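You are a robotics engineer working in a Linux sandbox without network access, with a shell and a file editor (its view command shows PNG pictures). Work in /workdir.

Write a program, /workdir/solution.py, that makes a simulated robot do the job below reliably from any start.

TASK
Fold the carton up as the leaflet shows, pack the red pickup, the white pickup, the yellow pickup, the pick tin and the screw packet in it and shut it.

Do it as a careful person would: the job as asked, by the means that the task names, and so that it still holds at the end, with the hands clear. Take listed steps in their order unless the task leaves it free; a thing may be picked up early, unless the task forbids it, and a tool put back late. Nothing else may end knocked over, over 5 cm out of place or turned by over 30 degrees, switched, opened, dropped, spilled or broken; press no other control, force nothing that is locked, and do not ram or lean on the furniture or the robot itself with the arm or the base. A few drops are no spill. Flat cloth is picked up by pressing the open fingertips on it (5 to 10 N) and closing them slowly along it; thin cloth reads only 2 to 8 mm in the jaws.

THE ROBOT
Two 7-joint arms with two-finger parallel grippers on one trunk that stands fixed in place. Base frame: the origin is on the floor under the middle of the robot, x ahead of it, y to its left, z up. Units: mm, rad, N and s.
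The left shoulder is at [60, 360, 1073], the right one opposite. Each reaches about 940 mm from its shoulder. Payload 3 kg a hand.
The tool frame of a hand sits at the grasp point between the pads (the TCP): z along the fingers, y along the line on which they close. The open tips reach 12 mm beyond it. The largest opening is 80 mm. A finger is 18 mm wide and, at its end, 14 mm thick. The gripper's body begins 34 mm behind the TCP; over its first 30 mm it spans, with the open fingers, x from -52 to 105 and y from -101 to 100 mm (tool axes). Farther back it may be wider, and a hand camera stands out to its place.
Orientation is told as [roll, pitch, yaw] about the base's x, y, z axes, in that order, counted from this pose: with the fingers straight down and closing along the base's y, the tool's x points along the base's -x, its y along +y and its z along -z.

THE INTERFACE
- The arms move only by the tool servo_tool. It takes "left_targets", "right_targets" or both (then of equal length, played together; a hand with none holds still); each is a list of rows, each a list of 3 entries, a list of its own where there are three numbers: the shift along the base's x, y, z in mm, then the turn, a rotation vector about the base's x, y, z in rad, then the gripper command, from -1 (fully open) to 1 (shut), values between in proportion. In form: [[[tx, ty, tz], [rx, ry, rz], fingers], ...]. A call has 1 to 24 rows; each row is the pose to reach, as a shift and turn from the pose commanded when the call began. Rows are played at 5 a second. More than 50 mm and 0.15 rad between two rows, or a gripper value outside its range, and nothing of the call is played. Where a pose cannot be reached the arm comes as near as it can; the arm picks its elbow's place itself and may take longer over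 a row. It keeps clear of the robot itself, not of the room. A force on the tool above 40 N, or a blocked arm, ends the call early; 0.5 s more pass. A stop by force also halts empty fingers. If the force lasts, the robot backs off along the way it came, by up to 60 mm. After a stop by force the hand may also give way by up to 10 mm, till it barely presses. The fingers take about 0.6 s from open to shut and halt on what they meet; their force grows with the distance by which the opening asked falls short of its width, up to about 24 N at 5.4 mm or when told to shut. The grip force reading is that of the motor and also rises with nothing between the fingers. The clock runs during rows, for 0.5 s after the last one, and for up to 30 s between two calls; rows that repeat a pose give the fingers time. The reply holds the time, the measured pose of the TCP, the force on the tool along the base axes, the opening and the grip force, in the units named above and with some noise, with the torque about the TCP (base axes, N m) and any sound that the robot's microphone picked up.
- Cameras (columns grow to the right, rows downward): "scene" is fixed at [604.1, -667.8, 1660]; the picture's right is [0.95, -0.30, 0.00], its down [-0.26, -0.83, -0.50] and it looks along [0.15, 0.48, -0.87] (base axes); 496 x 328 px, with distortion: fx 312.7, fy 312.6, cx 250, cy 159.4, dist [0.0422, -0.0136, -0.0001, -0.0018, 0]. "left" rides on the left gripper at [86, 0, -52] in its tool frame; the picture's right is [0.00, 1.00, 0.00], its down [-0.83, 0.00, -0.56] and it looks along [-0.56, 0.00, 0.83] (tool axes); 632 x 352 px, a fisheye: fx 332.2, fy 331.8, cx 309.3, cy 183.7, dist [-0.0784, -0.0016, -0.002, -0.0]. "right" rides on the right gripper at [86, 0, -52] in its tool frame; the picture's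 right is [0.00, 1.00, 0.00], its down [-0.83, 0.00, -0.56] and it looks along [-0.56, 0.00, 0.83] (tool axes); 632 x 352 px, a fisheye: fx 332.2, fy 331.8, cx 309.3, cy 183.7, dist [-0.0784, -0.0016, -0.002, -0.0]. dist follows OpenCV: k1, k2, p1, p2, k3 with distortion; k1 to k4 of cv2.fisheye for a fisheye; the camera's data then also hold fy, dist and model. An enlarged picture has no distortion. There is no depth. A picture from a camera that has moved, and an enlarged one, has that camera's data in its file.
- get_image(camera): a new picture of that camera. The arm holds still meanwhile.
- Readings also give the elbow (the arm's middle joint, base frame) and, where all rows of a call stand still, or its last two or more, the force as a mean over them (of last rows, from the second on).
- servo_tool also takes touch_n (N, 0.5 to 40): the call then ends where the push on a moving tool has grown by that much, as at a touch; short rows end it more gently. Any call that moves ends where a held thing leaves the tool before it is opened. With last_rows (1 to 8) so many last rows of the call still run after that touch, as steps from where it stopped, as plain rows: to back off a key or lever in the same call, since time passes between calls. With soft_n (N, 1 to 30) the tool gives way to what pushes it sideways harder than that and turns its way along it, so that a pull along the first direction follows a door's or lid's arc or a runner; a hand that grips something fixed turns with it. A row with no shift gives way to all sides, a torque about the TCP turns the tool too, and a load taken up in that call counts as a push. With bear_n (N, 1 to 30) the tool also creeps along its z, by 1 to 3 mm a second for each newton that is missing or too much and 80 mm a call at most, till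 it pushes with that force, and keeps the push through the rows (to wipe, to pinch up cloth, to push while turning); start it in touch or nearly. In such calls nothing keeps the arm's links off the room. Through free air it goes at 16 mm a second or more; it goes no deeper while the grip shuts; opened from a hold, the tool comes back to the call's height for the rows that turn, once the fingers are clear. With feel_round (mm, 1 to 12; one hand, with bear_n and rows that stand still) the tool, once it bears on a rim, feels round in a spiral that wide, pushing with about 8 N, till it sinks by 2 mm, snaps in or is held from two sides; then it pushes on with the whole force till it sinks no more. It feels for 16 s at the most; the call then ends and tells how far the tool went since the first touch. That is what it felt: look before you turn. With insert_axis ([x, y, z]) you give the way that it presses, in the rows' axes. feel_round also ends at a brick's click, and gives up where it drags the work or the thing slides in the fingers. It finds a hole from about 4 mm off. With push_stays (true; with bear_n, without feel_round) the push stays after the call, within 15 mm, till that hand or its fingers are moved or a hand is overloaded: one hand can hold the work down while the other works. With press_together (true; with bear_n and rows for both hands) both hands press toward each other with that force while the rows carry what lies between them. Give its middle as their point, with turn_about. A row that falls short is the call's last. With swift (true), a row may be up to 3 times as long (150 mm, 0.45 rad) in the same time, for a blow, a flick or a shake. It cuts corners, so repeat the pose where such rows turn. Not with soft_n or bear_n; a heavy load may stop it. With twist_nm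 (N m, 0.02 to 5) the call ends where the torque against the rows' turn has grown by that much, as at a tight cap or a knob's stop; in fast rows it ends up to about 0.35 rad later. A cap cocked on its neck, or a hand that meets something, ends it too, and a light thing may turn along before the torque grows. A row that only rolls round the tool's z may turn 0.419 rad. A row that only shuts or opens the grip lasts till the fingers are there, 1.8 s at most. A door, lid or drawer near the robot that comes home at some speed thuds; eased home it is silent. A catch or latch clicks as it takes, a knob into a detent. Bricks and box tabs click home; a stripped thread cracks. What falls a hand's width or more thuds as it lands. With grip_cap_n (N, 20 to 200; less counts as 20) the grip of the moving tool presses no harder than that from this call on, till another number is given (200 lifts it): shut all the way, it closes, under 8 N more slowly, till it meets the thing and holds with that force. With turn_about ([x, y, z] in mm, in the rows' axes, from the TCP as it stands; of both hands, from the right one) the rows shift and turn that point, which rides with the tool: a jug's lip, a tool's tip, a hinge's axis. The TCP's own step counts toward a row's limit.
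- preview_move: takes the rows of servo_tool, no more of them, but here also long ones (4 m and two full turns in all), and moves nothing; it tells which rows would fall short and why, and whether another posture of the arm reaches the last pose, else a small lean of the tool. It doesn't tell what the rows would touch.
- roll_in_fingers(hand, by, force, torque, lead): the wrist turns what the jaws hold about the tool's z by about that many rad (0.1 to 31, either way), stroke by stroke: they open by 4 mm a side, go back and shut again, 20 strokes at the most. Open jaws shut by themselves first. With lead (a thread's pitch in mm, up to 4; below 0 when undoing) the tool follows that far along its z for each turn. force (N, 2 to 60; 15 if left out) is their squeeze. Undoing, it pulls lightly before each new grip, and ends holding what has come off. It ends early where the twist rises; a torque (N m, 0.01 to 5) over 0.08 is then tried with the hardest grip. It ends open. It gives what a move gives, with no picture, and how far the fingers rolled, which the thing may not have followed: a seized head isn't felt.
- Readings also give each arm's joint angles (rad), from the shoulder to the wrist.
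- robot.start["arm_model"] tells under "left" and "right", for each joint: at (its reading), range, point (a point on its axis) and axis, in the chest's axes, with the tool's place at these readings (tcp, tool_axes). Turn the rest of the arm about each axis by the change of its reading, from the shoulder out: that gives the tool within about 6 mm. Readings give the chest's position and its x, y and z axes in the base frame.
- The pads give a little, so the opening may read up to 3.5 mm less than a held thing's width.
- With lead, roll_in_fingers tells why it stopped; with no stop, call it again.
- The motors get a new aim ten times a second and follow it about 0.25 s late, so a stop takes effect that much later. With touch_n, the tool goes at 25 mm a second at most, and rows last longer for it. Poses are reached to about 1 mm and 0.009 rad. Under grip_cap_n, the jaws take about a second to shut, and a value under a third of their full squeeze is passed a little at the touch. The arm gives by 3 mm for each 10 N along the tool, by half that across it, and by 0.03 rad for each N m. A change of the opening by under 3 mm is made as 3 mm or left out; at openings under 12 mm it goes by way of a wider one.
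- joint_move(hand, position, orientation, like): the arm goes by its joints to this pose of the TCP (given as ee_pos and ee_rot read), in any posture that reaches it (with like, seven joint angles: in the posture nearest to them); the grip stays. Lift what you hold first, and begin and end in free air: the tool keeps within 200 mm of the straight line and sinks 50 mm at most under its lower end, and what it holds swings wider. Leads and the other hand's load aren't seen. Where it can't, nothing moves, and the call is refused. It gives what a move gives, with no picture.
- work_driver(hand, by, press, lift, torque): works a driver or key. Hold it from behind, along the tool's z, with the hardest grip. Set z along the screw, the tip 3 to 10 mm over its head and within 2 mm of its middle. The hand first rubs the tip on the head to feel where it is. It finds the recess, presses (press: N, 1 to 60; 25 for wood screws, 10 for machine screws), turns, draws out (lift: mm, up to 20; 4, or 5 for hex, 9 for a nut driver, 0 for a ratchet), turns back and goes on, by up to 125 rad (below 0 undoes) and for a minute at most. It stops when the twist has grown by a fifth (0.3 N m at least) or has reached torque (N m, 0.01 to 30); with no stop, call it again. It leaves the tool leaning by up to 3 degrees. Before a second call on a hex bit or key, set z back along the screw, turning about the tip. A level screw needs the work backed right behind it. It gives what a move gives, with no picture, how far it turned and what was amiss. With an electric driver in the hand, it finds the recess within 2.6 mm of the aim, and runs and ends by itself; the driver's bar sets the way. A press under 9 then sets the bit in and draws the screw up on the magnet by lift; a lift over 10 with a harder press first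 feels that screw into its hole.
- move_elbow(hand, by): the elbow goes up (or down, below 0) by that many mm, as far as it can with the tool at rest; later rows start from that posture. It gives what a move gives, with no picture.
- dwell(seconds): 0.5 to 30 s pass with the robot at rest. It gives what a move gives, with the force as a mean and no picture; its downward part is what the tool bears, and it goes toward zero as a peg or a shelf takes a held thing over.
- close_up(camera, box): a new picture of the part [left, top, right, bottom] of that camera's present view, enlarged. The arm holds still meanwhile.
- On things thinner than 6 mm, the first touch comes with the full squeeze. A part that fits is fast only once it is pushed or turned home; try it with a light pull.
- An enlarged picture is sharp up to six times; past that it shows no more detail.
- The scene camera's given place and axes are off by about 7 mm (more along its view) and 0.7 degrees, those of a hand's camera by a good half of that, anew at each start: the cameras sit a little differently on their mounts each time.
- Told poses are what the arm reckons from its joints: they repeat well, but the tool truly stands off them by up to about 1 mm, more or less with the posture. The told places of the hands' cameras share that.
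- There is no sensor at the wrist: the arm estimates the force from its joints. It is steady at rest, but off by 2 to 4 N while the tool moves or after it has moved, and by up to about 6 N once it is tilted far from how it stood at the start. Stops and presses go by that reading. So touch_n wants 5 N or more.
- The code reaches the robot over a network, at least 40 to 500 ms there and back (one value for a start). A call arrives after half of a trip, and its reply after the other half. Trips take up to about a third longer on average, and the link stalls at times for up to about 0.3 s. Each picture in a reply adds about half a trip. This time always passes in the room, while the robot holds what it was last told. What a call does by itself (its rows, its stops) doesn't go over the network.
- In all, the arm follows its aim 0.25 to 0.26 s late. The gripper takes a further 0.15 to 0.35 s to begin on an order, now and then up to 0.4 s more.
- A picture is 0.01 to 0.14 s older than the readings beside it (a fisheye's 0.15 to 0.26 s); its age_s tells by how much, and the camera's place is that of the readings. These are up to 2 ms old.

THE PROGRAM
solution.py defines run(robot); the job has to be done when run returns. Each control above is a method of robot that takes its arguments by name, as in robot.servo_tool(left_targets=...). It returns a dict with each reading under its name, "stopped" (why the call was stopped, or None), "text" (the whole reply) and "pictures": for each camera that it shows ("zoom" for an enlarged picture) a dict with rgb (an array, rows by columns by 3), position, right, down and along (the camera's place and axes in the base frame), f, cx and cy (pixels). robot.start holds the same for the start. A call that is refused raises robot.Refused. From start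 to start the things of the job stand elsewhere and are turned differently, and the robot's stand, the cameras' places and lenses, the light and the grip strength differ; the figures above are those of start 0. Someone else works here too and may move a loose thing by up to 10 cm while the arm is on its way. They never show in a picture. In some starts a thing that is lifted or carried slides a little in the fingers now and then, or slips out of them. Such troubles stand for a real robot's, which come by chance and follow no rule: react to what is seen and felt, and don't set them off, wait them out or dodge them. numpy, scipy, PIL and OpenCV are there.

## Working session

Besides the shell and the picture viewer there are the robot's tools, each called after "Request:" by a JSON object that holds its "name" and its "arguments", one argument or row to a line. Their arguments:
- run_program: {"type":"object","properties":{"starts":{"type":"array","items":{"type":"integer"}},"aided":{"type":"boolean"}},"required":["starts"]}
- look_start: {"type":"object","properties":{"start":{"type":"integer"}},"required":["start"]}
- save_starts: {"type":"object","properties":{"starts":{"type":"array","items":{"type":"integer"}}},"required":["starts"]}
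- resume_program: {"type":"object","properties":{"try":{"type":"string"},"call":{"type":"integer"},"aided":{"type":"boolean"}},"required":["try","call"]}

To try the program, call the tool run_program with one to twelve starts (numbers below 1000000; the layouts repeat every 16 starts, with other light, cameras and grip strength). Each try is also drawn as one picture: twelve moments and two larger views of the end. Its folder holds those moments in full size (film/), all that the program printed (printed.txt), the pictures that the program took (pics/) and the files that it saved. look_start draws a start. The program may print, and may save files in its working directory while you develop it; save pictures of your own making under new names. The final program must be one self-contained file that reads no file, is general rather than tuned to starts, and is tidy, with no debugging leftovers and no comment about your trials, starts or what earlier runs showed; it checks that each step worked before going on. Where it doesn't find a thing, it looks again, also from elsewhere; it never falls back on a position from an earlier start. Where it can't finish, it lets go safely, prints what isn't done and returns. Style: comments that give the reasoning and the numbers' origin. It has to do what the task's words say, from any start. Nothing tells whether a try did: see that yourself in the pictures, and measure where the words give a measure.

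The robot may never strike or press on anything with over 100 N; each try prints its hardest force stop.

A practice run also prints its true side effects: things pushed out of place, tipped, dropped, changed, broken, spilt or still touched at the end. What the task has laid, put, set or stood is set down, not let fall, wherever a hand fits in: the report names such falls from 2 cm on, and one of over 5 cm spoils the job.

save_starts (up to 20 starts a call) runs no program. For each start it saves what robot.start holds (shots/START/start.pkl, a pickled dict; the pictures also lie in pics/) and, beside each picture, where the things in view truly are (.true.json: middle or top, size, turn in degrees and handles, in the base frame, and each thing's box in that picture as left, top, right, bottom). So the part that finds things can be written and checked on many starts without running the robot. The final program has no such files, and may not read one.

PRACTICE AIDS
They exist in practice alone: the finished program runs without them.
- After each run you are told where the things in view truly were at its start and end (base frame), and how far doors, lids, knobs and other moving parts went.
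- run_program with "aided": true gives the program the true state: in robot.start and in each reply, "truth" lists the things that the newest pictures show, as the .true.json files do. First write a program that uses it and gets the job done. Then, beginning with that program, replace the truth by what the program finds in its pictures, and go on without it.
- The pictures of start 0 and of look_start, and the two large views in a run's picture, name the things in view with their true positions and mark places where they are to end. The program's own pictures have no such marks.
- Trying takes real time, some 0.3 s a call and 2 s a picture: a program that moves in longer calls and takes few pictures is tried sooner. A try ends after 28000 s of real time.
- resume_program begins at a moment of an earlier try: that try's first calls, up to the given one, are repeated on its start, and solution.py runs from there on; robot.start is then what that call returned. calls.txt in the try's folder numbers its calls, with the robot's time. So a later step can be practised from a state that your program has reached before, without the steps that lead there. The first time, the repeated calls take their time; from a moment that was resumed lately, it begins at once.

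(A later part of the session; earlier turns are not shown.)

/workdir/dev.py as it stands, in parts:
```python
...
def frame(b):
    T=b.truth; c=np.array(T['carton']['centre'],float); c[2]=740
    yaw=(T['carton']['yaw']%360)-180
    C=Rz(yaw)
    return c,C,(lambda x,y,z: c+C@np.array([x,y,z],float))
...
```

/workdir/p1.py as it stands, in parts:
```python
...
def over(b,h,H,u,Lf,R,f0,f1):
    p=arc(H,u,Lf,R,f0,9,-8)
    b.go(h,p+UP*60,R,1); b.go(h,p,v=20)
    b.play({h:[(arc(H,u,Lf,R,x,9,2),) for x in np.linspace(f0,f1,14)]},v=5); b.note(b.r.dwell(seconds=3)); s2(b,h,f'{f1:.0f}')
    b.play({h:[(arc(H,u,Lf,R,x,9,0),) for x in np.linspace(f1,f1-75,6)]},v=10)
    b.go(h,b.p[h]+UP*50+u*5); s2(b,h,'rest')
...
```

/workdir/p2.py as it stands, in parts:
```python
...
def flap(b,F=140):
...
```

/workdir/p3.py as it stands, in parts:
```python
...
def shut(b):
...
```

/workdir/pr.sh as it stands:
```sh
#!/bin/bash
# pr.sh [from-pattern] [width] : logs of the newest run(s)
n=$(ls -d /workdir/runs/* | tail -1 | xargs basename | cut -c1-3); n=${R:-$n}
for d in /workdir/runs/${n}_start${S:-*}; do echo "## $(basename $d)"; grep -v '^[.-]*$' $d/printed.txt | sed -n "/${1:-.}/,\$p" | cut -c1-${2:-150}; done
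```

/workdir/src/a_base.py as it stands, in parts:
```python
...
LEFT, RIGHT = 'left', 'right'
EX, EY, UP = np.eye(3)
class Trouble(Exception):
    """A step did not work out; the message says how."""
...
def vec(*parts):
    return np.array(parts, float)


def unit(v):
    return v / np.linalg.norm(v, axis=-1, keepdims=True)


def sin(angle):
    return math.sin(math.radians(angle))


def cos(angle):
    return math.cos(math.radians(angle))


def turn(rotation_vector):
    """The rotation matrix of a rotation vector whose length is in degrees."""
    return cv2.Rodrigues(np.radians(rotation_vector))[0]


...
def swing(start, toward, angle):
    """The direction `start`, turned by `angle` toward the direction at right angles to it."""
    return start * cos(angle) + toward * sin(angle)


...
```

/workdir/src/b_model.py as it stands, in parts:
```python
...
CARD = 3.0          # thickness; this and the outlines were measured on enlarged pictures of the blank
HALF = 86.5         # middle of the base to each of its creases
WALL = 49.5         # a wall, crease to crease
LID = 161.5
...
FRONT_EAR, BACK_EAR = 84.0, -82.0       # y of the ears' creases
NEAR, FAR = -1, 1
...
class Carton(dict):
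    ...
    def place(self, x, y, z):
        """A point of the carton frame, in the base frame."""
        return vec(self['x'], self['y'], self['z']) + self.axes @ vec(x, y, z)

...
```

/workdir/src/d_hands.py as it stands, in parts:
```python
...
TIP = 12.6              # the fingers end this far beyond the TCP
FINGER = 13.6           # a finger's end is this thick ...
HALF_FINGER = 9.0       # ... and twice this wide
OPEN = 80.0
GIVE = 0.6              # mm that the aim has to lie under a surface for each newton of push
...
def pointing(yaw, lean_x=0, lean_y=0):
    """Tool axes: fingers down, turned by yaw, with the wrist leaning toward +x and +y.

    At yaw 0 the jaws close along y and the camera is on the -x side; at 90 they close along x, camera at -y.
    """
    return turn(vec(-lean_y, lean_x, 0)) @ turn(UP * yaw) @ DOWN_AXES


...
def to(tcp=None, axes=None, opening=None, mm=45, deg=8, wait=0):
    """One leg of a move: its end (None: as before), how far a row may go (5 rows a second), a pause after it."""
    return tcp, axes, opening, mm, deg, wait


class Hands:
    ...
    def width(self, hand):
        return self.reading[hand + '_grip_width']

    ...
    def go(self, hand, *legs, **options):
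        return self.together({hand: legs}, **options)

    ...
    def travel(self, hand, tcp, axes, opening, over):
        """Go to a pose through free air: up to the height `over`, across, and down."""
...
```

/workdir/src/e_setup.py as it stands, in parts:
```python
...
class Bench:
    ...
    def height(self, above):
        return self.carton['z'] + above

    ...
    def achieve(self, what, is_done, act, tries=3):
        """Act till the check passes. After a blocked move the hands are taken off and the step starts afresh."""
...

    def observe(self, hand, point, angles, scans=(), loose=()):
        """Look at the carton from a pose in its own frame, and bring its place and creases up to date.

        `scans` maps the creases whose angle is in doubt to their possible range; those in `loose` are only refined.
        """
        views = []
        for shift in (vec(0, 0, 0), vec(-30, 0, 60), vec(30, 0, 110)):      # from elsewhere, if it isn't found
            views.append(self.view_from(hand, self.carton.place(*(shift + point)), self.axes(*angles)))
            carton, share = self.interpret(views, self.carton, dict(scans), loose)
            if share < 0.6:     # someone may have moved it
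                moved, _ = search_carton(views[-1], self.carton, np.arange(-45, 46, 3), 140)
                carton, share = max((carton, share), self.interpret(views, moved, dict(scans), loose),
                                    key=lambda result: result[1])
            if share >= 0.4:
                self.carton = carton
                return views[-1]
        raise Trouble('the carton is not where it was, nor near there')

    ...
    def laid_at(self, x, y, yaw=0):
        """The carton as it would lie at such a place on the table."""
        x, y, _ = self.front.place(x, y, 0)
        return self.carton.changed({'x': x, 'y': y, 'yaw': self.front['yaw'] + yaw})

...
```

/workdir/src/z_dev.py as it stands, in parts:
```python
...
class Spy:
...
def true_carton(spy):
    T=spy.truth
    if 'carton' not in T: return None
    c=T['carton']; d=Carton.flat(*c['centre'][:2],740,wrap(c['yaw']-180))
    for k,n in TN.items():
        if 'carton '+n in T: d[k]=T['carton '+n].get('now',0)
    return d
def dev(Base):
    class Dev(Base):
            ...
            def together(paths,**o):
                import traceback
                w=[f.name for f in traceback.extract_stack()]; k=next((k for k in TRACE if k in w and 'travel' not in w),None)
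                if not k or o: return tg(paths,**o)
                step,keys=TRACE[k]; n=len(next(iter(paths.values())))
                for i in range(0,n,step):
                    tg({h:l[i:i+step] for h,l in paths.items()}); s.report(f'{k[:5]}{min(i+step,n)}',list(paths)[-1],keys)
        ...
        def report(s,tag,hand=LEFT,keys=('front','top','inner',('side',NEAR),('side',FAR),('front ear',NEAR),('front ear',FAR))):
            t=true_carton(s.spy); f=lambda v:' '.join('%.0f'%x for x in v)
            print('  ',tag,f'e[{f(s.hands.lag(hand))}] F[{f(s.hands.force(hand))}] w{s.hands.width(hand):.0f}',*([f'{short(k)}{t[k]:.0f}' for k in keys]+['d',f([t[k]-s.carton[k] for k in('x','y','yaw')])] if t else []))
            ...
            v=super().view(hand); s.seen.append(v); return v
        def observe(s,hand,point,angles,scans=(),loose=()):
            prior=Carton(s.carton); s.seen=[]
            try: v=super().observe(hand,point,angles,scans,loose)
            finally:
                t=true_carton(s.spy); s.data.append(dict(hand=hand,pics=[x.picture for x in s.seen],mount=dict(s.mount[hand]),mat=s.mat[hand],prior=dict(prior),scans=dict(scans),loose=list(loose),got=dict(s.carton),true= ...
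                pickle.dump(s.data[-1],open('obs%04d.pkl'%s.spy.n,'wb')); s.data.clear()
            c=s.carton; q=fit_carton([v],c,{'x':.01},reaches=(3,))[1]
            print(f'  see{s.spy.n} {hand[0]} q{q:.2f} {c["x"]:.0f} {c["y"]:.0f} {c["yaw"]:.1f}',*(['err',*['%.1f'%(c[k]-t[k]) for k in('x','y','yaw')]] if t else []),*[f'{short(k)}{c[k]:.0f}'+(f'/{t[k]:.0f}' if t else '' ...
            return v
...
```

```bash
cd /workdir
cat > src/g_lid.py <<'E'


def along(angle):
    """The way out along the back wall, lid or flap at this elevation, in the carton frame."""
    return vec(0, -cos(angle), sin(angle))


class LidFolder(TrayFolder):
    """Steps 7 and 8 of the leaflet. The left hand holds the tray by its front wall, and the right one folds."""

    # High on the wall, so that the hand's body clears the things beyond it when the tray is tilted.
    PINCH, PINCH_AXES = (-50, 83.5, 44), pointing(0, -10)
    OVER_LID = (40, -200, 270), (0, 15, -10)

    def on_lid(self, back, lid, s, x=0, inside=0):
        """The point s along the lid and so far off its middle plane, with the back wall and the lid at these angles."""
        return self.carton.place(*(vec(x, -HALF, CARD / 2) + WALL * along(back) + s * along(back + lid)
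                                   + inside * along(back + lid + 90)))

    def holds_tray(self):
        return self.hands.opening[LEFT] == 0 and 3 < self.hands.width(LEFT) < 13      # three layers of card

    def slide_tray(self, goal):
        self.hands.go(LEFT, to(goal.place(*self.PINCH), goal.axes @ self.PINCH_AXES, mm=15, deg=3))
        self.carton = goal

    def take_tray(self):
        """Pinch the front wall, and bring the tray wholly onto the table and near the things."""
        if self.holds_tray():
            return
        self.observe(LEFT, *self.LOOKS[LEFT], {'back': (0, 60)})
        tcp = self.carton.place(*self.PINCH)
        self.hands.travel(LEFT, tcp + UP * 35, self.carton.axes @ self.PINCH_AXES, 34, self.height(110))
        self.hands.go(LEFT, to(tcp, mm=12), to(opening=0, wait=0.8))
        if not self.holds_tray():
            raise Trouble('the front wall is not in the fingers')
        self.slide_tray(self.laid_at(98, min(self.room - 105, -130)))

    def look_at_lid(self, scans):
        self.take_tray()
        self.observe(RIGHT, *self.OVER_LID, {'back': (-4, 60), **scans}, ['lid'], over=220)

    # -- step 7: the back wall

    def pinch_ear(self, s):
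        """Squeeze a back ear against its side. One that stood short of square would jam the back wall."""
        axes = self.axes(90, 0, -8)
        crease = self.carton.place(s * HALF, BACK_EAR, 22)
        straight, inward = -self.carton.axes[:, 1], -s * self.carton.axes[:, 0]

        def pose(angle, gap=0):
            touch = 36 * swing(straight, inward, angle) + (CARD / 2 + gap) * swing(straight, inward, angle - 90)
            inner = touch @ inward - np.interp(angle, (80, 100), (FINGER, 0))       # the inner finger's pad
            outer = -CARD / 2 - np.interp(angle, (100, 125), (12, 0))
            tip = crease + straight * (touch @ straight + 8) + inward * (inner + outer) / 2
            return tip - axes[:, 2] * TIP, axes, inner - outer

        now = min(self.carton['back ear', s] - 10, 68)
        tcp, _, opening = pose(now, 6)
        self.hands.travel(RIGHT, tcp - axes[:, 2] * 45, axes, opening, self.height(120))
        self.hands.go(RIGHT, to(tcp, mm=15), *[to(*pose(a), mm=6) for a in np.linspace(now, 125, 9)],
                      *[to(*pose(a), mm=4) for a in np.linspace(125, 162, 5)[1:]], to(wait=3),
                      *[to(*pose(a), mm=8) for a in np.linspace(162, 80, 7)[1:]], to(pose(80)[0] - axes[:, 2] * 60))
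        self.carton['back ear', s] = 93

    def raise_back(self, _):
        """Tilt the tray, so that a finger gets under the flap's end; then swing the back wall up by it."""
        axes = self.axes(90, 0, -45)
        tip = axes @ vec(-HALF_FINGER, 0, TIP)
        edge, across = self.carton.place(0, HALF + CARD / 2, 0), self.carton.axes[:, 0]
        held, held_axes = self.hands.tcp[LEFT], self.hands.axes[LEFT]

        def tilted(angle):
            tilt = turn(-across * angle)
            return to(edge + tilt @ (held - edge), tilt @ held_axes, deg=2.3)

        def under(back, lid, s=183):
            return to(self.on_lid(back, lid, s, 20, -CARD / 2) - tip, mm=12)

        self.hands.travel(RIGHT, self.carton.place(20, -370, 50) - tip, axes, 0, self.height(150))
        self.hands.go(LEFT, *[tilted(a) for a in (5, 10, 15, 20)])
        self.report('tilt', RIGHT, ('back', 'lid', 'flap'))
        self.hands.go(RIGHT, to(self.carton.place(20, -305, 70) - tip, mm=20),
                      to(self.carton.place(20, -296, 98) - tip, mm=10))
        self.report('under', RIGHT, ('back', 'lid', 'flap'))
        self.hands.together({LEFT: [tilted(a) for a in (15, 10, 5, 0)],
                             RIGHT: [to(self.hands.tcp[RIGHT] + (under(24, 3)[0] - self.hands.tcp[RIGHT]) * k / 4)
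                                     for k in (1, 2, 3, 4)]})
        self.report('level', RIGHT, ('back', 'lid', 'flap'))
        self.hands.go(RIGHT, *[under(a, 3 + a / 9) for a in np.linspace(32, 88, 8)], to(wait=3))
        self.report('up', RIGHT, ('back', 'lid', 'flap'))
        self.hands.go(RIGHT, *[under(a, 3) for a in np.linspace(88, 26, 8)], to(under(26, 3)[0] - axes[:, 2] * 60))
        self.carton.update(back=36, lid=3)

    def fold_back(self):
        def square(ear):
            self.take_tray()
            self.observe(RIGHT, *self.LOOKS[RIGHT], {ear: (56, 110)})
            return self.carton[ear] > 88

        def raised():
            self.look_at_lid({})
            return self.carton['back'] > 22

        for s in (NEAR, FAR):
            self.achieve('squaring a back ear', lambda: square(('back ear', s)), lambda _: self.pinch_ear(s))
        self.achieve('raising the back wall', raised, self.raise_back)

    # -- step 8: the wings and the flap

    def twist_wing(self, s):
        """Take a wing by its corner, from the lid's free end, and turn it up as far as the hand's body lets it."""
        back, lid = self.carton['back'], self.carton['lid']
        ahead, inside = (self.carton.axes @ along(back + lid + a) for a in (0, 90))

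        def pose(angle):
            out = swing(s * self.carton.axes[:, 0], inside, angle)
            z, x = -swing(ahead, out, 25), -s * swing(out, -ahead, 25)
            return self.on_lid(back, lid, 135, s * 82) + 33 * out, np.array([x, np.cross(z, x), z]).T

        now = self.carton['wing', s]
        tcp, axes = pose(now)
        self.hands.travel(RIGHT, tcp - axes[:, 2] * 55, axes, 50, self.height(240))
        self.hands.go(RIGHT, to(tcp, mm=15), to(opening=0, wait=0.8))
        self.report('grip', RIGHT, ('back', 'lid', ('wing', s)))
        self.hands.go(RIGHT, *[to(*pose(a), deg=6) for a in np.linspace(now, 110, 11)[1:]], to(wait=2))
        self.report('turned', RIGHT, ('back', 'lid', ('wing', s)))
        tcp, axes = pose(58)
        self.hands.go(RIGHT, *[to(*pose(a), deg=6) for a in np.linspace(110, 58, 6)[1:]], to(opening=24, wait=0.6),
                      to(tcp - axes[:, 2] * 60, mm=20))
        self.carton['wing', s] = 58

    def press_wing(self, s):
        """One finger pins the lid to the table, and the hand turns about it till the other has laid the wing over."""
        span = OPEN + FINGER        # from the outer edge of the one fingertip to the inner edge of the other

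        def pose(angle, back=0, lid=0, push=0, gap=0):
            reach = np.interp(angle, (60, 100, 150, 170), (31, 32, 34, 42))
            x = 82 + reach * cos(angle) + CARD / 2 * sin(angle) + gap + np.interp(angle, (50, 108), (9, 0)) - 22
            z = reach * sin(angle) - CARD / 2 * cos(angle) - CARD / 2 + push * 0.1
            y = unit(vec(s * x, math.sqrt(span ** 2 - x ** 2 - z ** 2), z)) * -s
            level = unit(np.cross(UP, y))
            x_axis = swing(level, np.cross(y, level), 6)
            axes = self.carton.axes @ turn(-EX * (back + lid)) @ np.array([x_axis, y, np.cross(x_axis, y)]).T
            pin = self.on_lid(back, lid, 150, s * 22, CARD / 2 - push * GIVE)
            return pin - axes @ vec(-HALF_FINGER, s * (OPEN / 2 + FINGER), TIP), axes

        now, back, lid = self.carton['wing', s], self.carton['back'], self.carton['lid']
        tcp, axes = pose(now, back, lid, gap=4)
        self.hands.travel(RIGHT, tcp - axes[:, 2] * 50, axes, OPEN, self.height(240))
        self.hands.go(RIGHT, *[to(*pose(now, back * k, lid * k, gap=4), mm=12) for k in np.linspace(1, 0.05, 7)],
                      to(*pose(now, push=16, gap=4), mm=2))
        self.report('pinned', RIGHT, ('back', 'lid', ('wing', s)))
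        for part in ((now, 90), (90, 120), (120, 150), (150, 170)):
            self.hands.go(RIGHT, *[to(*pose(a, push=16), mm=4, deg=3) for a in np.linspace(*part, 4)])
            self.report(part[1], RIGHT, ('back', 'lid', ('wing', s)))
        self.hands.go(RIGHT, to(wait=3), *[to(*pose(a, push=16), deg=5) for a in np.linspace(170, 80, 8)],
                      *[to(*pose(80, a), mm=12) for a in np.linspace(0, 40, 6)])
        self.hands.go(RIGHT, to(self.hands.tcp[RIGHT] - self.hands.axes[RIGHT][:, 2] * 55))
        self.carton['wing', s] = 95

    def bend_flap(self, _):
        """Take the flap and bend it. It is left short of square, so that it rubs in the box and holds the lid shut."""
        def pose(back, lid, flap):
            tcp = self.on_lid(back, lid, LID, 25) + self.carton.axes @ along(back + lid + flap) * 34
            return tcp, self.axes(0, 0, back + lid + flap - 90)

        now = vec(*(self.carton[name] for name in ('back', 'lid', 'flap')))
        tcp, axes = pose(*now)
        self.hands.travel(RIGHT, tcp - axes[:, 2] * 55, axes, 50, self.height(240))
        self.hands.go(RIGHT, to(tcp, mm=15), to(opening=0, wait=0.8))
        self.report('grip', RIGHT, ('back', 'lid', 'flap'))
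        # The lid comes down meanwhile, or the wrist would lean into the left hand.
        bent, rest = vec(5, 2, 104), vec(30, 3, 56)
        self.hands.go(RIGHT, *[to(*pose(*k), mm=12) for k in np.linspace(now, bent, 13)], to(wait=3))
        self.report('bent', RIGHT, ('back', 'lid', 'flap'))
        tcp, axes = pose(*rest)
        self.hands.go(RIGHT, *[to(*pose(*k), mm=12) for k in np.linspace(bent, rest, 9)], to(opening=24, wait=0.6),
                      to(tcp - axes[:, 2] * 50, mm=20))
        self.carton.update(back=30, lid=3, flap=56)

    def lid_part_stands(self, crease, least):
        self.look_at_lid({crease: (-6, 110)})
        return self.carton[crease] > least

    def start_wings(self):
        for s in (NEAR, FAR):
            self.achieve('starting a wing', lambda: self.lid_part_stands(('wing', s), 48), lambda _: self.twist_wing(s))

    def fold_wings(self):
        for s in (NEAR, FAR):
            self.achieve('folding a wing in', lambda: self.lid_part_stands(('wing', s), 89), lambda _: self.press_wing(s))

    def fold_flap(self):
        self.achieve('bending the flap', lambda: self.lid_part_stands('flap', 45), self.bend_flap)
E
python - <<'E'
s=open('src/e_setup.py').read()
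s=s.replace("def observe(self, hand, point, angles, scans=(), loose=()):","def observe(self, hand, point, angles, scans=(), loose=(), over=110):")
s=s.replace("self.carton.place(*(shift + point)), self.axes(*angles)))","self.carton.place(*(shift + point)), self.axes(*angles), over))")
open('src/e_setup.py','w').write(s)
s=open('src/z_dev.py').read()
s=s.replace("def observe(s,hand,point,angles,scans=(),loose=()):","def observe(s,hand,point,angles,scans=(),loose=(),**o):").replace("super().observe(hand,point,angles,scans,loose)","super().observe(hand,point,angles,scans,loose,**o)")
open('src/z_dev.py','w').write(s)
E
cat dry2.py dry_hooks.py; cat kin.py | head -50
```

```text
"""dry2.py CLASS "stages" x y yaw room : kinematic dry run of the new program (vision returns what is expected)"""
import sys,glob,pickle,numpy as np
import coll,kin
src=''.join(open(f).read() for f in sorted(glob.glob('/workdir/src/[a-x]_*.py'))); N={}; exec(compile(src,'sol','exec'),N); globals().update(N)
S=pickle.load(open('/workdir/shots/15/start.pkl','rb')); K={LEFT:kin.KL,RIGHT:kin.KR}
class Mock:
    class Refused(Exception): pass
    def __init__(s):
        s.p={h:vec(*S[h+'_ee_pos']) for h in K}; s.R={h:DOWN_AXES for h in K}; s.g={h:-1 for h in K}; s.q={h:np.array(S[h+'_joint angles']) for h in K}; s.t=0; s.n=0; s.start=s.rep(); s.said=set()
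    def rep(s):
        r={'clock':s.t,'stopped':None,'text':'','pictures':S['pictures']}
        for h in K: r.update({h+'_ee_pos':list(s.p[h]),h+'_ee_rot':list(kin.rpy_of(s.R[h])),h+'_grip_width':40*(1-s.g[h]),h+'_contact_force':[0,0,0],h+'_joint angles':list(s.q[h])})
        return r
    def say(s,kind,msg):
        import traceback
        w=[f.name for f in traceback.extract_stack() if f.filename=='sol' and f.name not in('go','together','achieve','<lambda>','view_from')]; k=(kind,tuple(w[-3:]))
        if k not in s.said: s.said.add(k); print(' ','/'.join(w[-3:]),kind,msg)
    def servo_tool(s,**kw):
        s.n+=1; rows={h:kw[h+'_targets'] for h in K if h+'_targets' in kw}; p0,R0=dict(s.p),dict(s.R); worst=(99,); err=0; n=len(next(iter(rows.values()))); assert 0<n<=24
        for i in range(n):
            for h in rows:
                d,a,s.g[h]=rows[h][i]; p,R=p0[h]+d,kin.rv(a)@R0[h]; assert np.linalg.norm(p-s.p[h])<50 and np.linalg.norm(between(s.R[h],R))<.15; s.p[h],s.R[h]=p,R
                s.q[h],e=K[h].ik(p,R,s.q[h],12)
                m=np.minimum(s.q[h]-K[h].rng[:,0],K[h].rng[:,1]-s.q[h])
                if (m.min()<.12 or s.q[h][3]<.75) and e<1.5: s.say('limit',f'{h} q{m.argmin()+1 if m.min()<.12 else 4} {p.round()} {yaw_and_lean(h,R).round()} {s.q[h].round(1)}')
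                if e>err: err,eh=e,(h,p.round(),yaw_and_lean(h,R).round(),s.q[h].round(1))
            if i%3==0 or i==n-1: worst=min(worst,coll.clear(s.q[LEFT],40*(1-s.g[LEFT]),s.q[RIGHT],40*(1-s.g[RIGHT])))
        s.t+=n*.2+.8
        if err>1.5: s.say('short',f'{err:.0f} {eh}')
        if worst[0]<int(__import__('os').environ.get('CL',22)): s.say('clear',f'{worst} L{s.p[LEFT].round()} R{s.p[RIGHT].round()}')
        return s.rep()
    def __getattr__(s,n): return lambda **kw:s.rep()
class Dry(N[sys.argv[1]]):
    def report(s,*a,**k): pass
    def view(s,h): return None
    def observe(s,hand,point,angles,*a,**k): s.view_from(hand,s.carton.place(*point),s.axes(*angles))
exec(open('/workdir/dry_hooks.py').read())
m=Mock(); j=Dry(m); x,y,yaw,room=map(float,sys.argv[3:7]); j.carton=Carton.flat(x,y,740,yaw); j.front=Carton.flat(531,0,740,0); j.room=room
j.hands.lag=lambda h:vec(0,0,10)
j.park(LEFT)
for n in sys.argv[2].split():
    if n=='tray': j.carton.update({k:89 for k in CREASES if k not in('back','lid','flap') and k[0]!='wing'}); continue
    getattr(j,n)()
print('dry',m.n,'calls',round(m.t),'s',[round(v) for v in j.on_table()])
N['fit_carton']=lambda v,c,*a,**k:(c,1)
def _ach(s,what,is_done,act,tries=3):
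    if 'laying' in what: return N['Bench'].achieve(s,what,is_done,act,tries)
    is_done(); r=act(0)
    c=s.carton
    if 'far side' in what: c['side',FAR]=20
    elif 'side up' in what: c['side',FAR if c['side',FAR]<70 else NEAR]=80
    elif 'lifting the front' in what: c.update(front=26,top=8,inner=3)
    for f in HOOKS: f(s,what)
    is_done()
HOOKS=[]
Dry.achieve=_ach
import pickle, numpy as np, math
from lib0 import *
class Kin:
    def __init__(s,m,chest=(0,0,1073)):
        s.q0=np.array(m['at']); s.rng=np.array(m['range']); s.pt=np.array(m['point'])+chest; a=np.array(m['axis']); s.ax=a/np.linalg.norm(a,axis=1)[:,None]
        s.tcp=np.array(m['tcp'])+chest; s.Rt=np.array(m['tool_axes']).T
        s.K=[np.array([[0,-a[2],a[1]],[a[2],0,-a[0]],[-a[1],a[0],0]]) for a in s.ax]
    def fk(s,q):
        R=np.eye(3); t=np.zeros(3); P=[];A=[]
        for i in range(7):
            P.append(R@s.pt[i]+t); A.append(R@s.ax[i]); d=q[i]-s.q0[i]
            Q=np.eye(3)+math.sin(d)*s.K[i]+(1-math.cos(d))*s.K[i]@s.K[i]
            t=t+R@(s.pt[i]-Q@s.pt[i]); R=R@Q
        return R@s.tcp+t,R@s.Rt,np.array(P),np.array(A)
    def ik(s,p,R,q=None,n=80,q3=.1):
        q=s.q0.copy() if q is None else np.array(q,float)
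        for _ in range(n):
            x,Q,P,A=s.fk(q); E=R@Q.T
            e=np.r_[p-x,300*Rot.from_matrix(E).as_rotvec()]
            if np.linalg.norm(e)<.3 and abs(q[2]-q3)<.05: break
            J=np.vstack([np.cross(A,x-P).T,300*A.T])
            J=np.vstack([J,[0,0,15,0,0,0,0]]); dq=np.linalg.solve(J.T@J+30*np.eye(7),J.T@np.r_[e,15*(q3-q[2])]); dq*=min(1,.3/np.abs(dq).max())
            q=np.clip(q+dq,s.rng[:,0]+.02,s.rng[:,1]-.02)
        return q,np.linalg.norm(e)
d=pickle.load(open('/workdir/shots/0/start.pkl','rb'))
KL=Kin(d['arm_model']['left']); KR=Kin(d['arm_model']['right'])
if __name__=='__main__':
    for tilt in (0,15,30,45,60):
        out=[]
        for az in (-45,):
          dv=np.array([math.cos(math.radians(az)),math.sin(math.radians(az)),0])
          R=Rz(az)@Ry(-tilt)@R0
          best=0;q=None
          for r in range(700,1000,10):
            q,e=KL.ik(np.array([60,360,755.])+r*dv,R,q)
            if e<1: best=r; qq=q
          print(tilt,best,qq.round(2))
```

```bash
cd /workdir && cat >> dry_hooks.py <<'E'
Dry.holds_tray=lambda s:s.hands.opening[LEFT]==0
E
./dr LidFolder "tray fold_back start_wings fold_wings fold_flap" "593 -285 0 -72" "593 -200 0 70"
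```

```text
  square/take_tray/travel clear (17, 'wrist', 'body') L[ 543. -202.  819.] R[ 416. -305. 1006.]
  fold_back/square/take_tray clear (17, 'wrist', 'body') L[ 543. -202.  784.] R[ 416. -305. 1006.]
  fold_back/pinch_ear clear (-2, 'body', 'box') L[579. -94. 784.] R[ 548. -235.  774.]
  start_wings/twist_wing/travel short 45 ('right', array([ 767., -447.,  980.]), array([ 12.,  28., -47.]), array([-0.4,  1.3,  0.1,  0.3,  0.6,  2.2, -0.3]))
  start_wings/twist_wing short 34 ('right', array([ 761., -438.,  879.]), array([ 12.,  28., -47.]), array([-0.3,  1.5,  0.1,  0.3,  0.6,  2.1, -0.4]))
  start_wings/twist_wing limit right q4 [ 743. -404.  860.] [ 23.  27. -43.] [-0.3  1.4  0.1  0.4  0.5  2.  -0.6]
  lid_part_stands/look_at_lid/travel short 432 ('right', array([ 669., -377., 1010.]), array([  0.,  15., -10.]), array([-0. ,  1.7,  0.1,  0.1,  0.2,  2.8,  0.1]))
  fold_wings/press_wing/travel short 433 ('right', array([ 669., -377., 1010.]), array([  0.,  15., -10.]), array([-0. ,  1.7,  0.1,  0.1,  0.2,  2.8,  0.1]))
  fold_wings/press_wing/travel clear (-82, 'wrist', 'arm') L[579. -94. 784.] R[ 571. -370.  922.]
  fold_wings/press_wing short 387 ('right', array([ 558., -441.,  837.]), array([79., 16., 24.]), array([ 0.3,  1.7,  0.1,  0.1, -1.2,  2.6, -2.2]))
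  fold_wings/press_wing clear (-81, 'wrist', 'arm') L[579. -94. 784.] R[ 559. -465.  763.]
  lid_part_stands/look_at_lid/travel clear (-72, 'wrist', 'arm') L[579. -94. 784.] R[ 669. -377. 1010.]
  fold_flap/bend_flap/travel short 433 ('right', array([ 669., -377., 1010.]), array([  0.,  15., -10.]), array([-0. ,  1.7,  0.1,  0.1,  0.2,  2.8,  0.1]))
  fold_flap/bend_flap short 288 ('right', array([ 654., -455.,  894.]), array([  0.,   0., -51.]), array([-0.4,  1.7,  0.1,  0.1,  1.1,  2.4,  0.3]))
dry 70 calls 230 s [98, -177, 0]
  fold_back/pinch_ear clear (-2, 'body', 'box') L[579. -46. 784.] R[ 548. -188.  774.]
  start_wings/twist_wing/travel limit right q4 [ 751. -388.  985.] [ 10.  26. -41.] [-0.3  1.2  0.1  0.5  0.6  2.1 -0.2]
  start_wings/twist_wing/travel short 27 ('right', array([ 767., -400.,  980.]), array([ 12.,  28., -47.]), array([-0.3,  1.4,  0.2,  0.2,  0.6,  2.2, -0.2]))
  start_wings/twist_wing limit right q4 [ 744. -361.  856.] [ 12.  28. -47.] [-0.2  1.3  0.1  0.7  0.6  1.9 -0.4]
  start_wings/twist_wing short 18 ('right', array([ 761., -391.,  879.]), array([ 12.,  28., -47.]), array([-0.3,  1.5,  0.2,  0.2,  0.6,  2.1, -0.3]))
dry 70 calls 229 s [98, -130, 0]
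```

```bash
cd /workdir && python - <<'E'
s=open('src/g_lid.py').read()
s=s.replace("(-50, 83.5, 44), pointing(0, -10)","(0, 83.5, 44), pointing(0, -5)")
s=s.replace('''    def slide_tray(self, goal):
        self.hands.go(LEFT, to(goal.place(*self.PINCH), goal.axes @ self.PINCH_AXES, mm=15, deg=3))
        self.carton = goal
''','''    def slide_tray(self, yaw):
        """Wholly onto the table, and as near to the things as there is room for at this turn."""
        goal = self.laid_at(98, min(self.room - 105 - HALF * abs(sin(yaw)), -130), yaw)
        self.hands.go(LEFT, to(goal.place(*self.PINCH), goal.axes @ self.PINCH_AXES, mm=15, deg=3))
        self.carton = goal
''')
s=s.replace('''        """Pinch the front wall, and bring the tray wholly onto the table and near the things."""
''','')
s=s.replace("        self.slide_tray(self.laid_at(98, min(self.room - 105, -130)))\n","        self.slide_tray(0)\n")
s=s.replace('''        for s in (NEAR, FAR):
            self.achieve('starting a wing', lambda: self.lid_part_stands(('wing', s), 48), lambda _: self.twist_wing(s))
''','''        for s, yaw in ((NEAR, 0), (FAR, -22)):      # turned, the far wing comes within reach
            self.slide_tray(yaw)
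            self.achieve('starting a wing', lambda: self.lid_part_stands(('wing', s), 48), lambda _: self.twist_wing(s))
        self.slide_tray(0)
''')
open('src/g_lid.py','w').write(s)
E
./dr LidFolder "tray fold_back start_wings fold_wings fold_flap" "593 -295 0 -72" "593 -200 0 70"
```

```text
  fold_back/pinch_ear clear (-2, 'wrist', 'wrist') L[629. -94. 784.] R[ 710. -235.  774.]
dry 73 calls 236 s [98, -177, 0]
  fold_back/pinch_ear clear (5, 'wrist', 'wrist') L[629. -46. 784.] R[ 710. -188.  774.]
dry 73 calls 235 s [98, -130, 0]
```

```bash
cd /workdir && sed -i 's/axes = self.axes(90, 0, -8)$/axes = self.axes(90, 0, -18)/; s/pointing(0, -5)$/pointing(0, -8)/' src/g_lid.py && ./dr LidFolder "tray fold_back" "593 -295 0 -72" "593 -200 0 70"; ./mk LidFolder "fold_back start_wings fold_wings fold_flap end"
```

```text
dry 25 calls 88 s [98, -177, 0]
dry 25 calls 87 s [98, -130, 0]
```

Request:
{"name": "resume_program", "arguments": {
  "try": "071_start15",
  "call": 51,
  "aided": true
}}

```text
start 15: the program crashed; ended at 108 s after 0 calls; force stops 0; side effects: px box is still touched; picture: runs/072_start15/film.png
truly, at the start (base frame, mm): carton middle [699.0, -320.0, 741.0], turned 163.0 degrees; red pickup middle [829.0, 22.0, 758.0], turned -86.0 degrees; carton inside top [699.0, -321.0, 743.0], turned 163.0 degrees; white pickup middle [771.0, 15.0, 758.0], turned -95.0 degrees; yellow pickup middle [713.0, 7.0, 758.0], turned -88.0 degrees; pick tin middle [640.0, 54.0, 757.0], turned -80.0 degrees; screw packet middle [639.0, -26.0, 757.0], turned -96.0 degrees; grey t-shirt middle [715.0, 306.0, 781.0], its own corners (two of the hem, then the upper outer ends) [[579.0, 350.0, 742.0], [715.0, 324.0, 741.0],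 [629.0, 229.0, 743.0], [645.0, 384.0, 741.0]], the middle of its top edge [854.0, 297.0, 749.0], 13% lying open; packing board middle [724.0, 13.0, 744.0], turned -90.0 degrees; carton right back ear middle [560.0, -393.0, 741.0], turned to 0.0 degrees (shut 90.0, open 0.0); carton right side middle [593.0, -287.0, 741.0], turned to 0.0 degrees (shut 90.0, open 0.0); carton right lid wing middle [538.0, -501.0, 741.0], turned to 0.0 degrees (shut 90.0, open 0.0); carton right front ear middle [626.0, -179.0, 741.0], turned to -0.0 degrees (shut 90.0, open 0.0); carton back wall middle [666.0, -426.0, 741.0], turned to -0.0 degrees (shut 90.0, open 0.0); carton inner wall middle [748.0, -160.0, 741.0], turned to 0.0 degrees (shut 90.0, open 0.0); carton lid middle [635.0, -527.0, 741.0], turned to -0.0 degrees (shut 90.0, open 0.0)
truly, at the end (base frame, mm): carton middle [593.0, -285.0, 741.0], turned 179.0 degrees; red pickup middle [829.0, 22.0, 758.0], turned -86.0 degrees; carton inside top [593.0, -286.0, 743.0], turned 179.0 degrees; white pickup middle [771.0, 15.0, 758.0], turned -95.0 degrees; yellow pickup middle [713.0, 7.0, 758.0], turned -88.0 degrees; pick tin middle [640.0, 54.0, 757.0], turned -80.0 degrees; screw packet middle [639.0, -26.0, 757.0], turned -96.0 degrees; carton front wall middle [594.0, -174.0, 741.0], turned to 0.1 degrees (shut 90.0, open 0.0); carton left front ear middle [705.0, -174.0, 742.0], turned to 0.0 degrees (shut 90.0, open 0.0); carton wall top middle [595.0, -146.0, 742.0], turned to 0.0 degrees (shut 90.0, open 0.0); carton left side middle [704.0, -287.0, 742.0], turned to -0.0 degrees (shut 90.0, open 0.0); carton right front ear middle [483.0, -171.0, 741.0], turned to 0.0 degrees (shut 90.0, open 0.0); carton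 inner wall middle [595.0, -118.0, 742.0], turned to 0.0 degrees (shut 90.0, open 0.0); carton right side middle [481.0, -283.0, 741.0], turned to 0.0 degrees (shut 90.0, open 0.0); carton back wall middle [591.0, -396.0, 742.0], turned to -0.0 degrees (shut 90.0, open 0.0); carton left back ear middle [702.0, -397.0, 742.0], turned to 0.0 degrees (shut 90.0, open 0.0)
truly, parts that move: carton right back ear turns from 90 (shut) to 0 (open) degrees: 0 at the start, 0 to 0 on the way, 0 at the end; carton right side turns from 90 (shut) to 0 (open) degrees: 0 at the start, 0 to 0 on the way, 0 at the end; carton right lid wing turns from 90 (shut) to 0 (open) degrees: 0 at the start, 0 to 0 on the way, 0 at the end; carton right front ear turns from 90 (shut) to 0 (open) degrees: -0 at the start, -0 to -0 on the way, 0 at the end; carton back wall turns from 90 (shut) to 0 (open) degrees: -0 at the start, -0 to -0 on the way, -0 at the end; carton inner wall turns from 90 (shut) to 0 (open) degrees: 0 at the start, 0 to 0 on the way, 0 at the end; carton lid turns from 90 (shut) to 0 (open) degrees: -0 at the start, -0 to -0 on the way, -0 at the end; carton front wall turns from 90 (shut) to 0 (open) degrees: -0 at the start, -0 to 0.1 on the way, 0.1 at the end
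no checkpoint
```

```bash
cd /workdir && ./pr.sh; tail -2 runs/071_start15/calls.txt | cut -c1-100
```

```text
## 072_start15
no checkpoint
202 428.6 s servo_tool
203 428.8 s get_image
```

Request:
{"name": "resume_program", "arguments": {
  "try": "071_start15",
  "call": 203,
  "aided": true
}}

```text
start 15: the program ran to its end; ended at 732 s after 121 calls; force stops 6, the hardest at 55 N; side effects: px box front is still touched; px box inner is still touched; picture: runs/073_start15/film.png
truly, at the start (base frame, mm): carton middle [699.0, -320.0, 741.0], turned 163.0 degrees; red pickup middle [829.0, 22.0, 758.0], turned -86.0 degrees; carton inside top [699.0, -321.0, 743.0], turned 163.0 degrees; white pickup middle [771.0, 15.0, 758.0], turned -95.0 degrees; yellow pickup middle [713.0, 7.0, 758.0], turned -88.0 degrees; pick tin middle [640.0, 54.0, 757.0], turned -80.0 degrees; screw packet middle [639.0, -26.0, 757.0], turned -96.0 degrees; grey t-shirt middle [715.0, 306.0, 781.0], its own corners (two of the hem, then the upper outer ends) [[579.0, 350.0, 742.0], [715.0, 324.0, 741.0], [629.0, 229.0, 743.0], [645.0, 384.0, 741.0]], the middle of its top edge [854.0, 297.0, 749.0], 13% lying open; packing board middle [724.0, 13.0, 744.0], turned -90.0 degrees; carton right back ear middle [560.0, -393.0, 741.0], turned to 0.0 degrees (shut 90.0, open 0.0); carton right side middle [593.0, -287.0, 741.0], turned to 0.0 degrees (shut 90.0, open 0.0); carton right lid wing middle [538.0, -501.0, 741.0], turned to 0.0 degrees (shut 90.0, open 0.0); carton right front ear middle [626.0, -179.0, 741.0], turned to -0.0 degrees (shut 90.0, open 0.0); carton back wall middle [666.0, -426.0, 741.0], turned to -0.0 degrees (shut 90.0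, open 0.0); carton inner wall middle [748.0, -160.0, 741.0], turned to 0.0 degrees (shut 90.0, open 0.0); carton lid middle [635.0, -527.0, 741.0], turned to -0.0 degrees (shut 90.0, open 0.0)
truly, at the end (base frame, mm): carton middle [629.0, -175.0, 742.0], turned 180.0 degrees; red pickup middle [829.0, 22.0, 758.0], turned -86.0 degrees; carton inside top [629.0, -177.0, 743.0], turned 180.0 degrees; white pickup middle [771.0, 15.0, 758.0], turned -95.0 degrees; yellow pickup middle [713.0, 7.0, 758.0], turned -88.0 degrees; pick tin middle [640.0, 54.0, 757.0], turned -80.0 degrees; screw packet middle [639.0, -26.0, 757.0], turned -96.0 degrees; carton wall top middle [630.0, -92.0, 791.0], turned to 86.2 degrees (shut 90.0, open 0.0); carton inner wall middle [630.0, -95.0, 767.0], turned to 94.3 degrees (shut 90.0, open 0.0); carton front wall middle [630.0, -88.0, 766.0], turned to 89.5 degrees (shut 90.0, open 0.0); carton right front ear middle [573.0, -92.0, 766.0], turned to 89.6 degrees (shut 90.0, open 0.0); carton right side middle [543.0, -175.0, 766.0], turned to 91.1 degrees (shut 90.0, open 0.0); carton left side middle [716.0, -175.0, 766.0], turned to 90.0 degrees (shut 90.0, open 0.0); packing board middle [724.0, 13.0, 744.0], turned -90.0 degrees; carton right back ear middle [571.0, -256.0, 765.0], turned to 94.3 degrees (shut 90.0, open 0.0); carton left back ear middle [688.0, -257.0, 766.0], turned to 93.3 degrees (shut 90.0, open 0.0)
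truly, parts that move: carton right back ear turns from 90 (shut) to 0 (open) degrees: 0 at the start, 0 to 163.4 on the way, 94.3 at the end; carton right side turns from 90 (shut) to 0 (open) degrees: 0 at the start, 0 to 91.6 on the way, 91.1 at the end; carton right lid wing turns from 90 (shut) to 0 (open) degrees: 0 at the start, -5.4 to 109.4 on the way, 58.4 at the end; carton right front ear turns from 90 (shut) to 0 (open) degrees: -0 at the start, -0 to 106.5 on the way, 89.6 at the end; carton back wall turns from 90 (shut) to 0 (open) degrees: -0 at the start, -0.1 to 0.2 on the way, 0 at the end; carton inner wall turns from 90 (shut) to 0 (open) degrees: 0 at the start, 0 to 106.7 on the way, 94.3 at the end; carton lid turns from 90 (shut) to 0 (open) degrees: -0 at the start, -3 to 12.9 on the way, -1 at the end; carton left back ear turns from 90 (shut) to 0 (open) degrees: 84.2 at the start, 83.6 to 161.6 on the way, 93.3 at the end
 limit at 55 N (the readings are from after the stop); the commanded pose is now the measured one)
--------------------------------------------------------------------------------------------------------------------------------------------------------------------------------------------------------------------------------------------------------------------------------------------------------------------------------------------------------------------------------------------------------------------------------------------------------------------------------------------------------------------------------------------------------------------------------------------------------------------------------------------------------------------------------------------------------------------------------------------------------------------------------------------------------------------------------------------------------------------------------------------------------------------------------------------------------------------------------------------------------------------------------------------------------------------------------------------------------------------------------------------------------------------------------------------------------------------------------------------------------------------------------------------------------------------------------------------------------------------------------------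----------------------------------------------------------------------------------------------------------------------------------------------------------------------------------------------------------------------------------------------------------------------------------------------------------------------------------------------------------------------------------------------------------------------------------------------------------------------------------------------------------------------------------------------------------------------------------------------------------------------------------------------------------------------------------------------------------------------------------------------------------------------------------------------------------------------------------------------------------------------------------------------------------------------------------------------------------------------------------------------------------------------------------------------------------------------------------------------------------
```

```bash
cd /workdir && ./pr.sh
```

```text
## 073_start15
restored 071_start15 end
== fold_back call 203 t429
  see206 l q0.86 596 -282 -0.4 err 1.0 0.8 -0.4 BA1/-0
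  see212 r q0.60 629 -176 -1.0 err 1.1 -0.6 -1.0 BEn80/82
  see218 r q0.59 629 -176 -1.2 err 1.4 -0.5 -1.2 BEn92/95
  see221 r q0.57 629 -175 -1.2 err 1.4 -0.4 -1.2 BEf83/84
  see227 r q0.47 628 -176 -0.8 err 0.4 -0.7 -0.8 BEf92/94
  see230 r q0.67 629 -177 -0.4 err 0.8 -2.1 -0.4 BA1/0 LI-2/-0
   tilt e[-0 0 0] F[-1 0 1] w0 BA0 LI-0 FL0 d 0 7 0
   under e[1 0 -0] F[0 -2 1] w0 BA0 LI-1 FL0 d 0 7 0
   level e[0 -0 0] F[1 -2 -2] w0 BA0 LI13 FL2 d 0 2 0
   wound 235 ['right'] L[0.83 0.90 -0.17 1.51 0.07 0.64 0.67] R[-1.14 0.76 1.25 2.06 0.12 0.79 -1.64]
   up e[0 -1 0] F[-1 -1 1] w0 BA0 LI10 FL2 d 0 2 0
   wound 237 [] L[0.83 0.90 -0.17 1.51 0.07 0.64 0.66] R[-1.23 0.98 0.98 1.81 -0.05 1.01 -1.93]
  see241 r q0.67 630 -176 -0.9 err 0.7 -1.0 -0.9 BA38/0 LI-1/-0
== start_wings call 241 t522
  see245 r q0.67 630 -176 -1.0 err 0.8 -1.3 -1.0 BA38/0 Wn-6/-0 LI-1/-0
   grip e[0 -0 -0] F[-2 -2 2] w3 BA0 LI-1 Wn-5 d -1 1 1
   turned e[0 -0 -0] F[-2 2 -1] w3 BA0 LI-1 Wn109 d -2 1 -0
  see253 r q0.57 630 -176 -1.0 err 0.7 -1.0 -1.0 BA38/0 Wn105/58 LI-2/-1
  see257 r q0.53 629 -209 -23.0 err 1.0 -2.2 -1.0 BA40/0 Wf-3/0 LI-5/-1
   grip e[1 0 0] F[1 -1 3] w3 BA0 LI-2 Wf-3 d -1 2 1
   turned e[0 -0 1] F[2 -3 2] w3 BA0 LI-1 Wf108 d -1 2 -0
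  see265 r q0.54 629 -209 -23.1 err 0.9 -1.9 -1.1 BA39/0 Wf59/58 LI-3/-1
== fold_wings call 266 t588
  see269 r q0.55 630 -176 -1.3 err 1.7 -0.8 -0.3 BA36/0 Wn105/58 LI-1/-1
  see272 r q0.55 629 -176 -1.3 err 1.1 -1.3 -0.3 BA36/0 Wf60/58 LI-0/-1
   pinned e[1 0 6] F[-0 1 13] w79 BA0 LI-3 Wf58 d -1 1 0
   90 e[1 -1 6] F[0 -4 13] w79 BA0 LI-0 Wf92 d -1 1 0
   120 e[2 -1 6] F[-3 -3 12] w80 BA0 LI-0 Wf121 d -1 1 0
   150 e[1 -1 6] F[2 -2 13] w79 BA0 LI-0 Wf152 d -1 1 0
   170 e[2 -1 7] F[-2 -3 13] w80 BA0 LI-0 Wf171 d -1 1 0
  see285 r q0.48 629 -177 -0.6 err 1.2 -2.1 0.4 BA1/0 Wf110/98 LI-2/-1
== fold_flap call 285 t636
  see288 r q0.57 629 -177 -0.1 err 0.9 -1.9 0.9 BA10/0 FL-18/1 LI-8/-1
   STOP stopped in row 21 (right hand): the force on the tool passed its limit at 40 N (the readings are from after th
   STOP stopped in row 8 (right hand): the force on the tool passed its limit at 40 N (the readings are from after the
   NOTE right hand short: row 8 (row 8: joint 2 at its end (1 is at the shoulder); short by 11.0 mm and 0.0 rad) L[0.83 0.90 -0.18 1.51 0.09 0.64 0.64
  see294 l q0.73 628 -174 -1.2 err 0.3 1.0 -0.2 BA13/0
  see300 r q0.53 629 -177 -0.2 err 0.3 -2.5 -0.2 BA18/0 FL-17/1 LI-15/-1
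   STOP stopped in row 20 (right hand): the force on the tool passed its limit at 40 N (the readings are from after th
   STOP stopped in row 8 (right hand): the force on the tool passed its limit at 40 N (the readings are from after the
   NOTE right hand short: row 8 (row 8: joint 2 at its end (1 is at the shoulder); short by 10.0 mm and 0.0 rad) L[0.83 0.90 -0.18 1.51 0.09 0.64 0.64
  see306 l q0.73 629 -174 -1.1 err 0.2 1.1 -1.1 BA20/0
  see312 r q0.53 630 -177 -0.2 err 0.9 -2.1 -0.2 BA24/0 FL-13/1 LI-20/-1
   STOP stopped in row 20 (right hand): the force on the tool passed its limit at 55 N (the readings are from after th
   STOP stopped in row 9 (right hand): the force on the tool passed its limit at 40 N (the readings are from after the
   NOTE right hand short: row 9 (row 9: joint 2 at its end (1 is at the shoulder); short by 13.0 mm and 0.0 rad) L[0.83 0.90 -0.18 1.51 0.10 0.64 0.64
  see318 l q0.74 629 -174 -1.0 err 0.3 0.9 -1.0 BA22/0
  see324 r q0.52 630 -177 -0.1 err 1.1 -2.3 -0.1 BA26/0 FL-11/1 LI-23/-1
TROUBLE bending the flap (stopped in row 20 (right hand): the force on the tool passed its limit at 55 N (the readings are from after the stop); the c
```

```bash
cd /workdir
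python - <<'E'
s=open('src/g_lid.py').read()
s=s.replace("    OVER_LID = (40, -200, 270), (0, 15, -10)\n","")
a=s.index("    def look_at_lid"); b=s.index("    # -- step 7")
s=s[:a]+'''    def lid_part_stands(self, crease, least, yaw=0):
        """A wing is seen from the lid's other side, with the tray turned so that the mat shows behind it."""
        self.take_tray()
        self.slide_tray(yaw)
        x = -70 * crease[1] if crease[0] == 'wing' else 0
        self.observe(RIGHT, (x, -190, 270), (90, 0, 20), {crease: (-4, 104), 'back': (-2, 60)}, over=220)
        return self.carton[crease] > least

'''+s[b:]
s=s.replace('''        def raised():
            self.look_at_lid({})
            return self.carton['back'] > 22

''','')
s=s.replace("self.achieve('raising the back wall', raised, self.raise_back)","self.achieve('raising the back wall', lambda: self.lid_part_stands('back', 22), self.raise_back)")
s=s.replace("{crease: (-4, 104), 'back': (-2, 60)}","{'back': (-2, 60)} | {crease: (-2, 104)}")
a=s.index("    def lid_part_stands(self, crease, least):")
s=s[:a]+'''    def start_wings(self):
        for s, yaw in ((FAR, -22), (NEAR, 20)):     # turned, the far wing comes within reach
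            self.achieve('starting a wing', lambda: self.lid_part_stands(('wing', s), 48, yaw),
                         lambda _: self.twist_wing(s))

    def fold_wings(self):
        for s, yaw in ((NEAR, 20), (FAR, 0)):
            self.achieve('folding a wing in', lambda: self.lid_part_stands(('wing', s), 89, yaw),
                         lambda _: self.press_wing(s))

    def fold_flap(self):
        self.achieve('raising the back wall again', lambda: self.lid_part_stands('back', 22), self.raise_back)
        self.achieve('bending the flap', lambda: self.lid_part_stands('flap', 45), self.bend_flap)
'''
s=s.replace("self.carton.update(back=36, lid=3)","self.carton['back'] = 36")
s=s.replace("        self.carton['wing', s] = 95\n","        self.carton.update({('wing', s): 96, 'back': 2})\n")
s=s.replace("bent, rest = vec(5, 2, 104), vec(30, 3, 56)","bent, rest = vec(24, 0, 104), vec(36, 0, 56)").replace("# The lid comes down meanwhile,","# The lid comes down a little meanwhile,")
s=s.replace("self.carton.update(back=30, lid=3, flap=56)","self.carton.update(back=34, flap=56)")
s=s.replace("np.linspace(0, 40, 6)","np.linspace(0, 12, 3)")
s=s.replace("        self.observe(LEFT, *self.LOOKS[LEFT], {'back': (0, 60)})\n","        self.carton.update(LATCHED)\n        self.observe(LEFT, *self.LOOKS[LEFT], {'back': (0, 60)})\n")
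s=s.replace("def along(angle):","LATCHED = {'front': 89.5, 'top': 88, 'inner': 92,\n           **{(name, s): 90 for name in ('side', 'front ear') for s in (NEAR, FAR)}}\n\n\ndef along(angle):")
open('src/g_lid.py','w').write(s)
s=open('src/z_dev.py').read()
s=s.replace("    return d\ndef dev","""    if 'carton lid' in T:
        q=d.axes.T@(vec(*T['carton lid']['centre'])-d.place(0,0,0)); e=lambda t:vec(0,-cos(t),sin(t))
        d['back']=min(np.arange(-10,100),key=lambda a:np.linalg.norm(vec(0,-86.5,1.5)+49.5*e(a)+81*e(a+d['lid'])-q))
    return d
def dev""")
open('src/z_dev.py','w').write(s)
E
./dr LidFolder "tray fold_back start_wings fold_wings fold_flap" "593 -295 0 -72" "593 -200 0 70"; ./mk LidFolder "fold_back start_wings fold_wings fold_flap end"
```

```text
dry 94 calls 279 s [98, -177, 0]
dry 94 calls 278 s [98, -130, 0]
```

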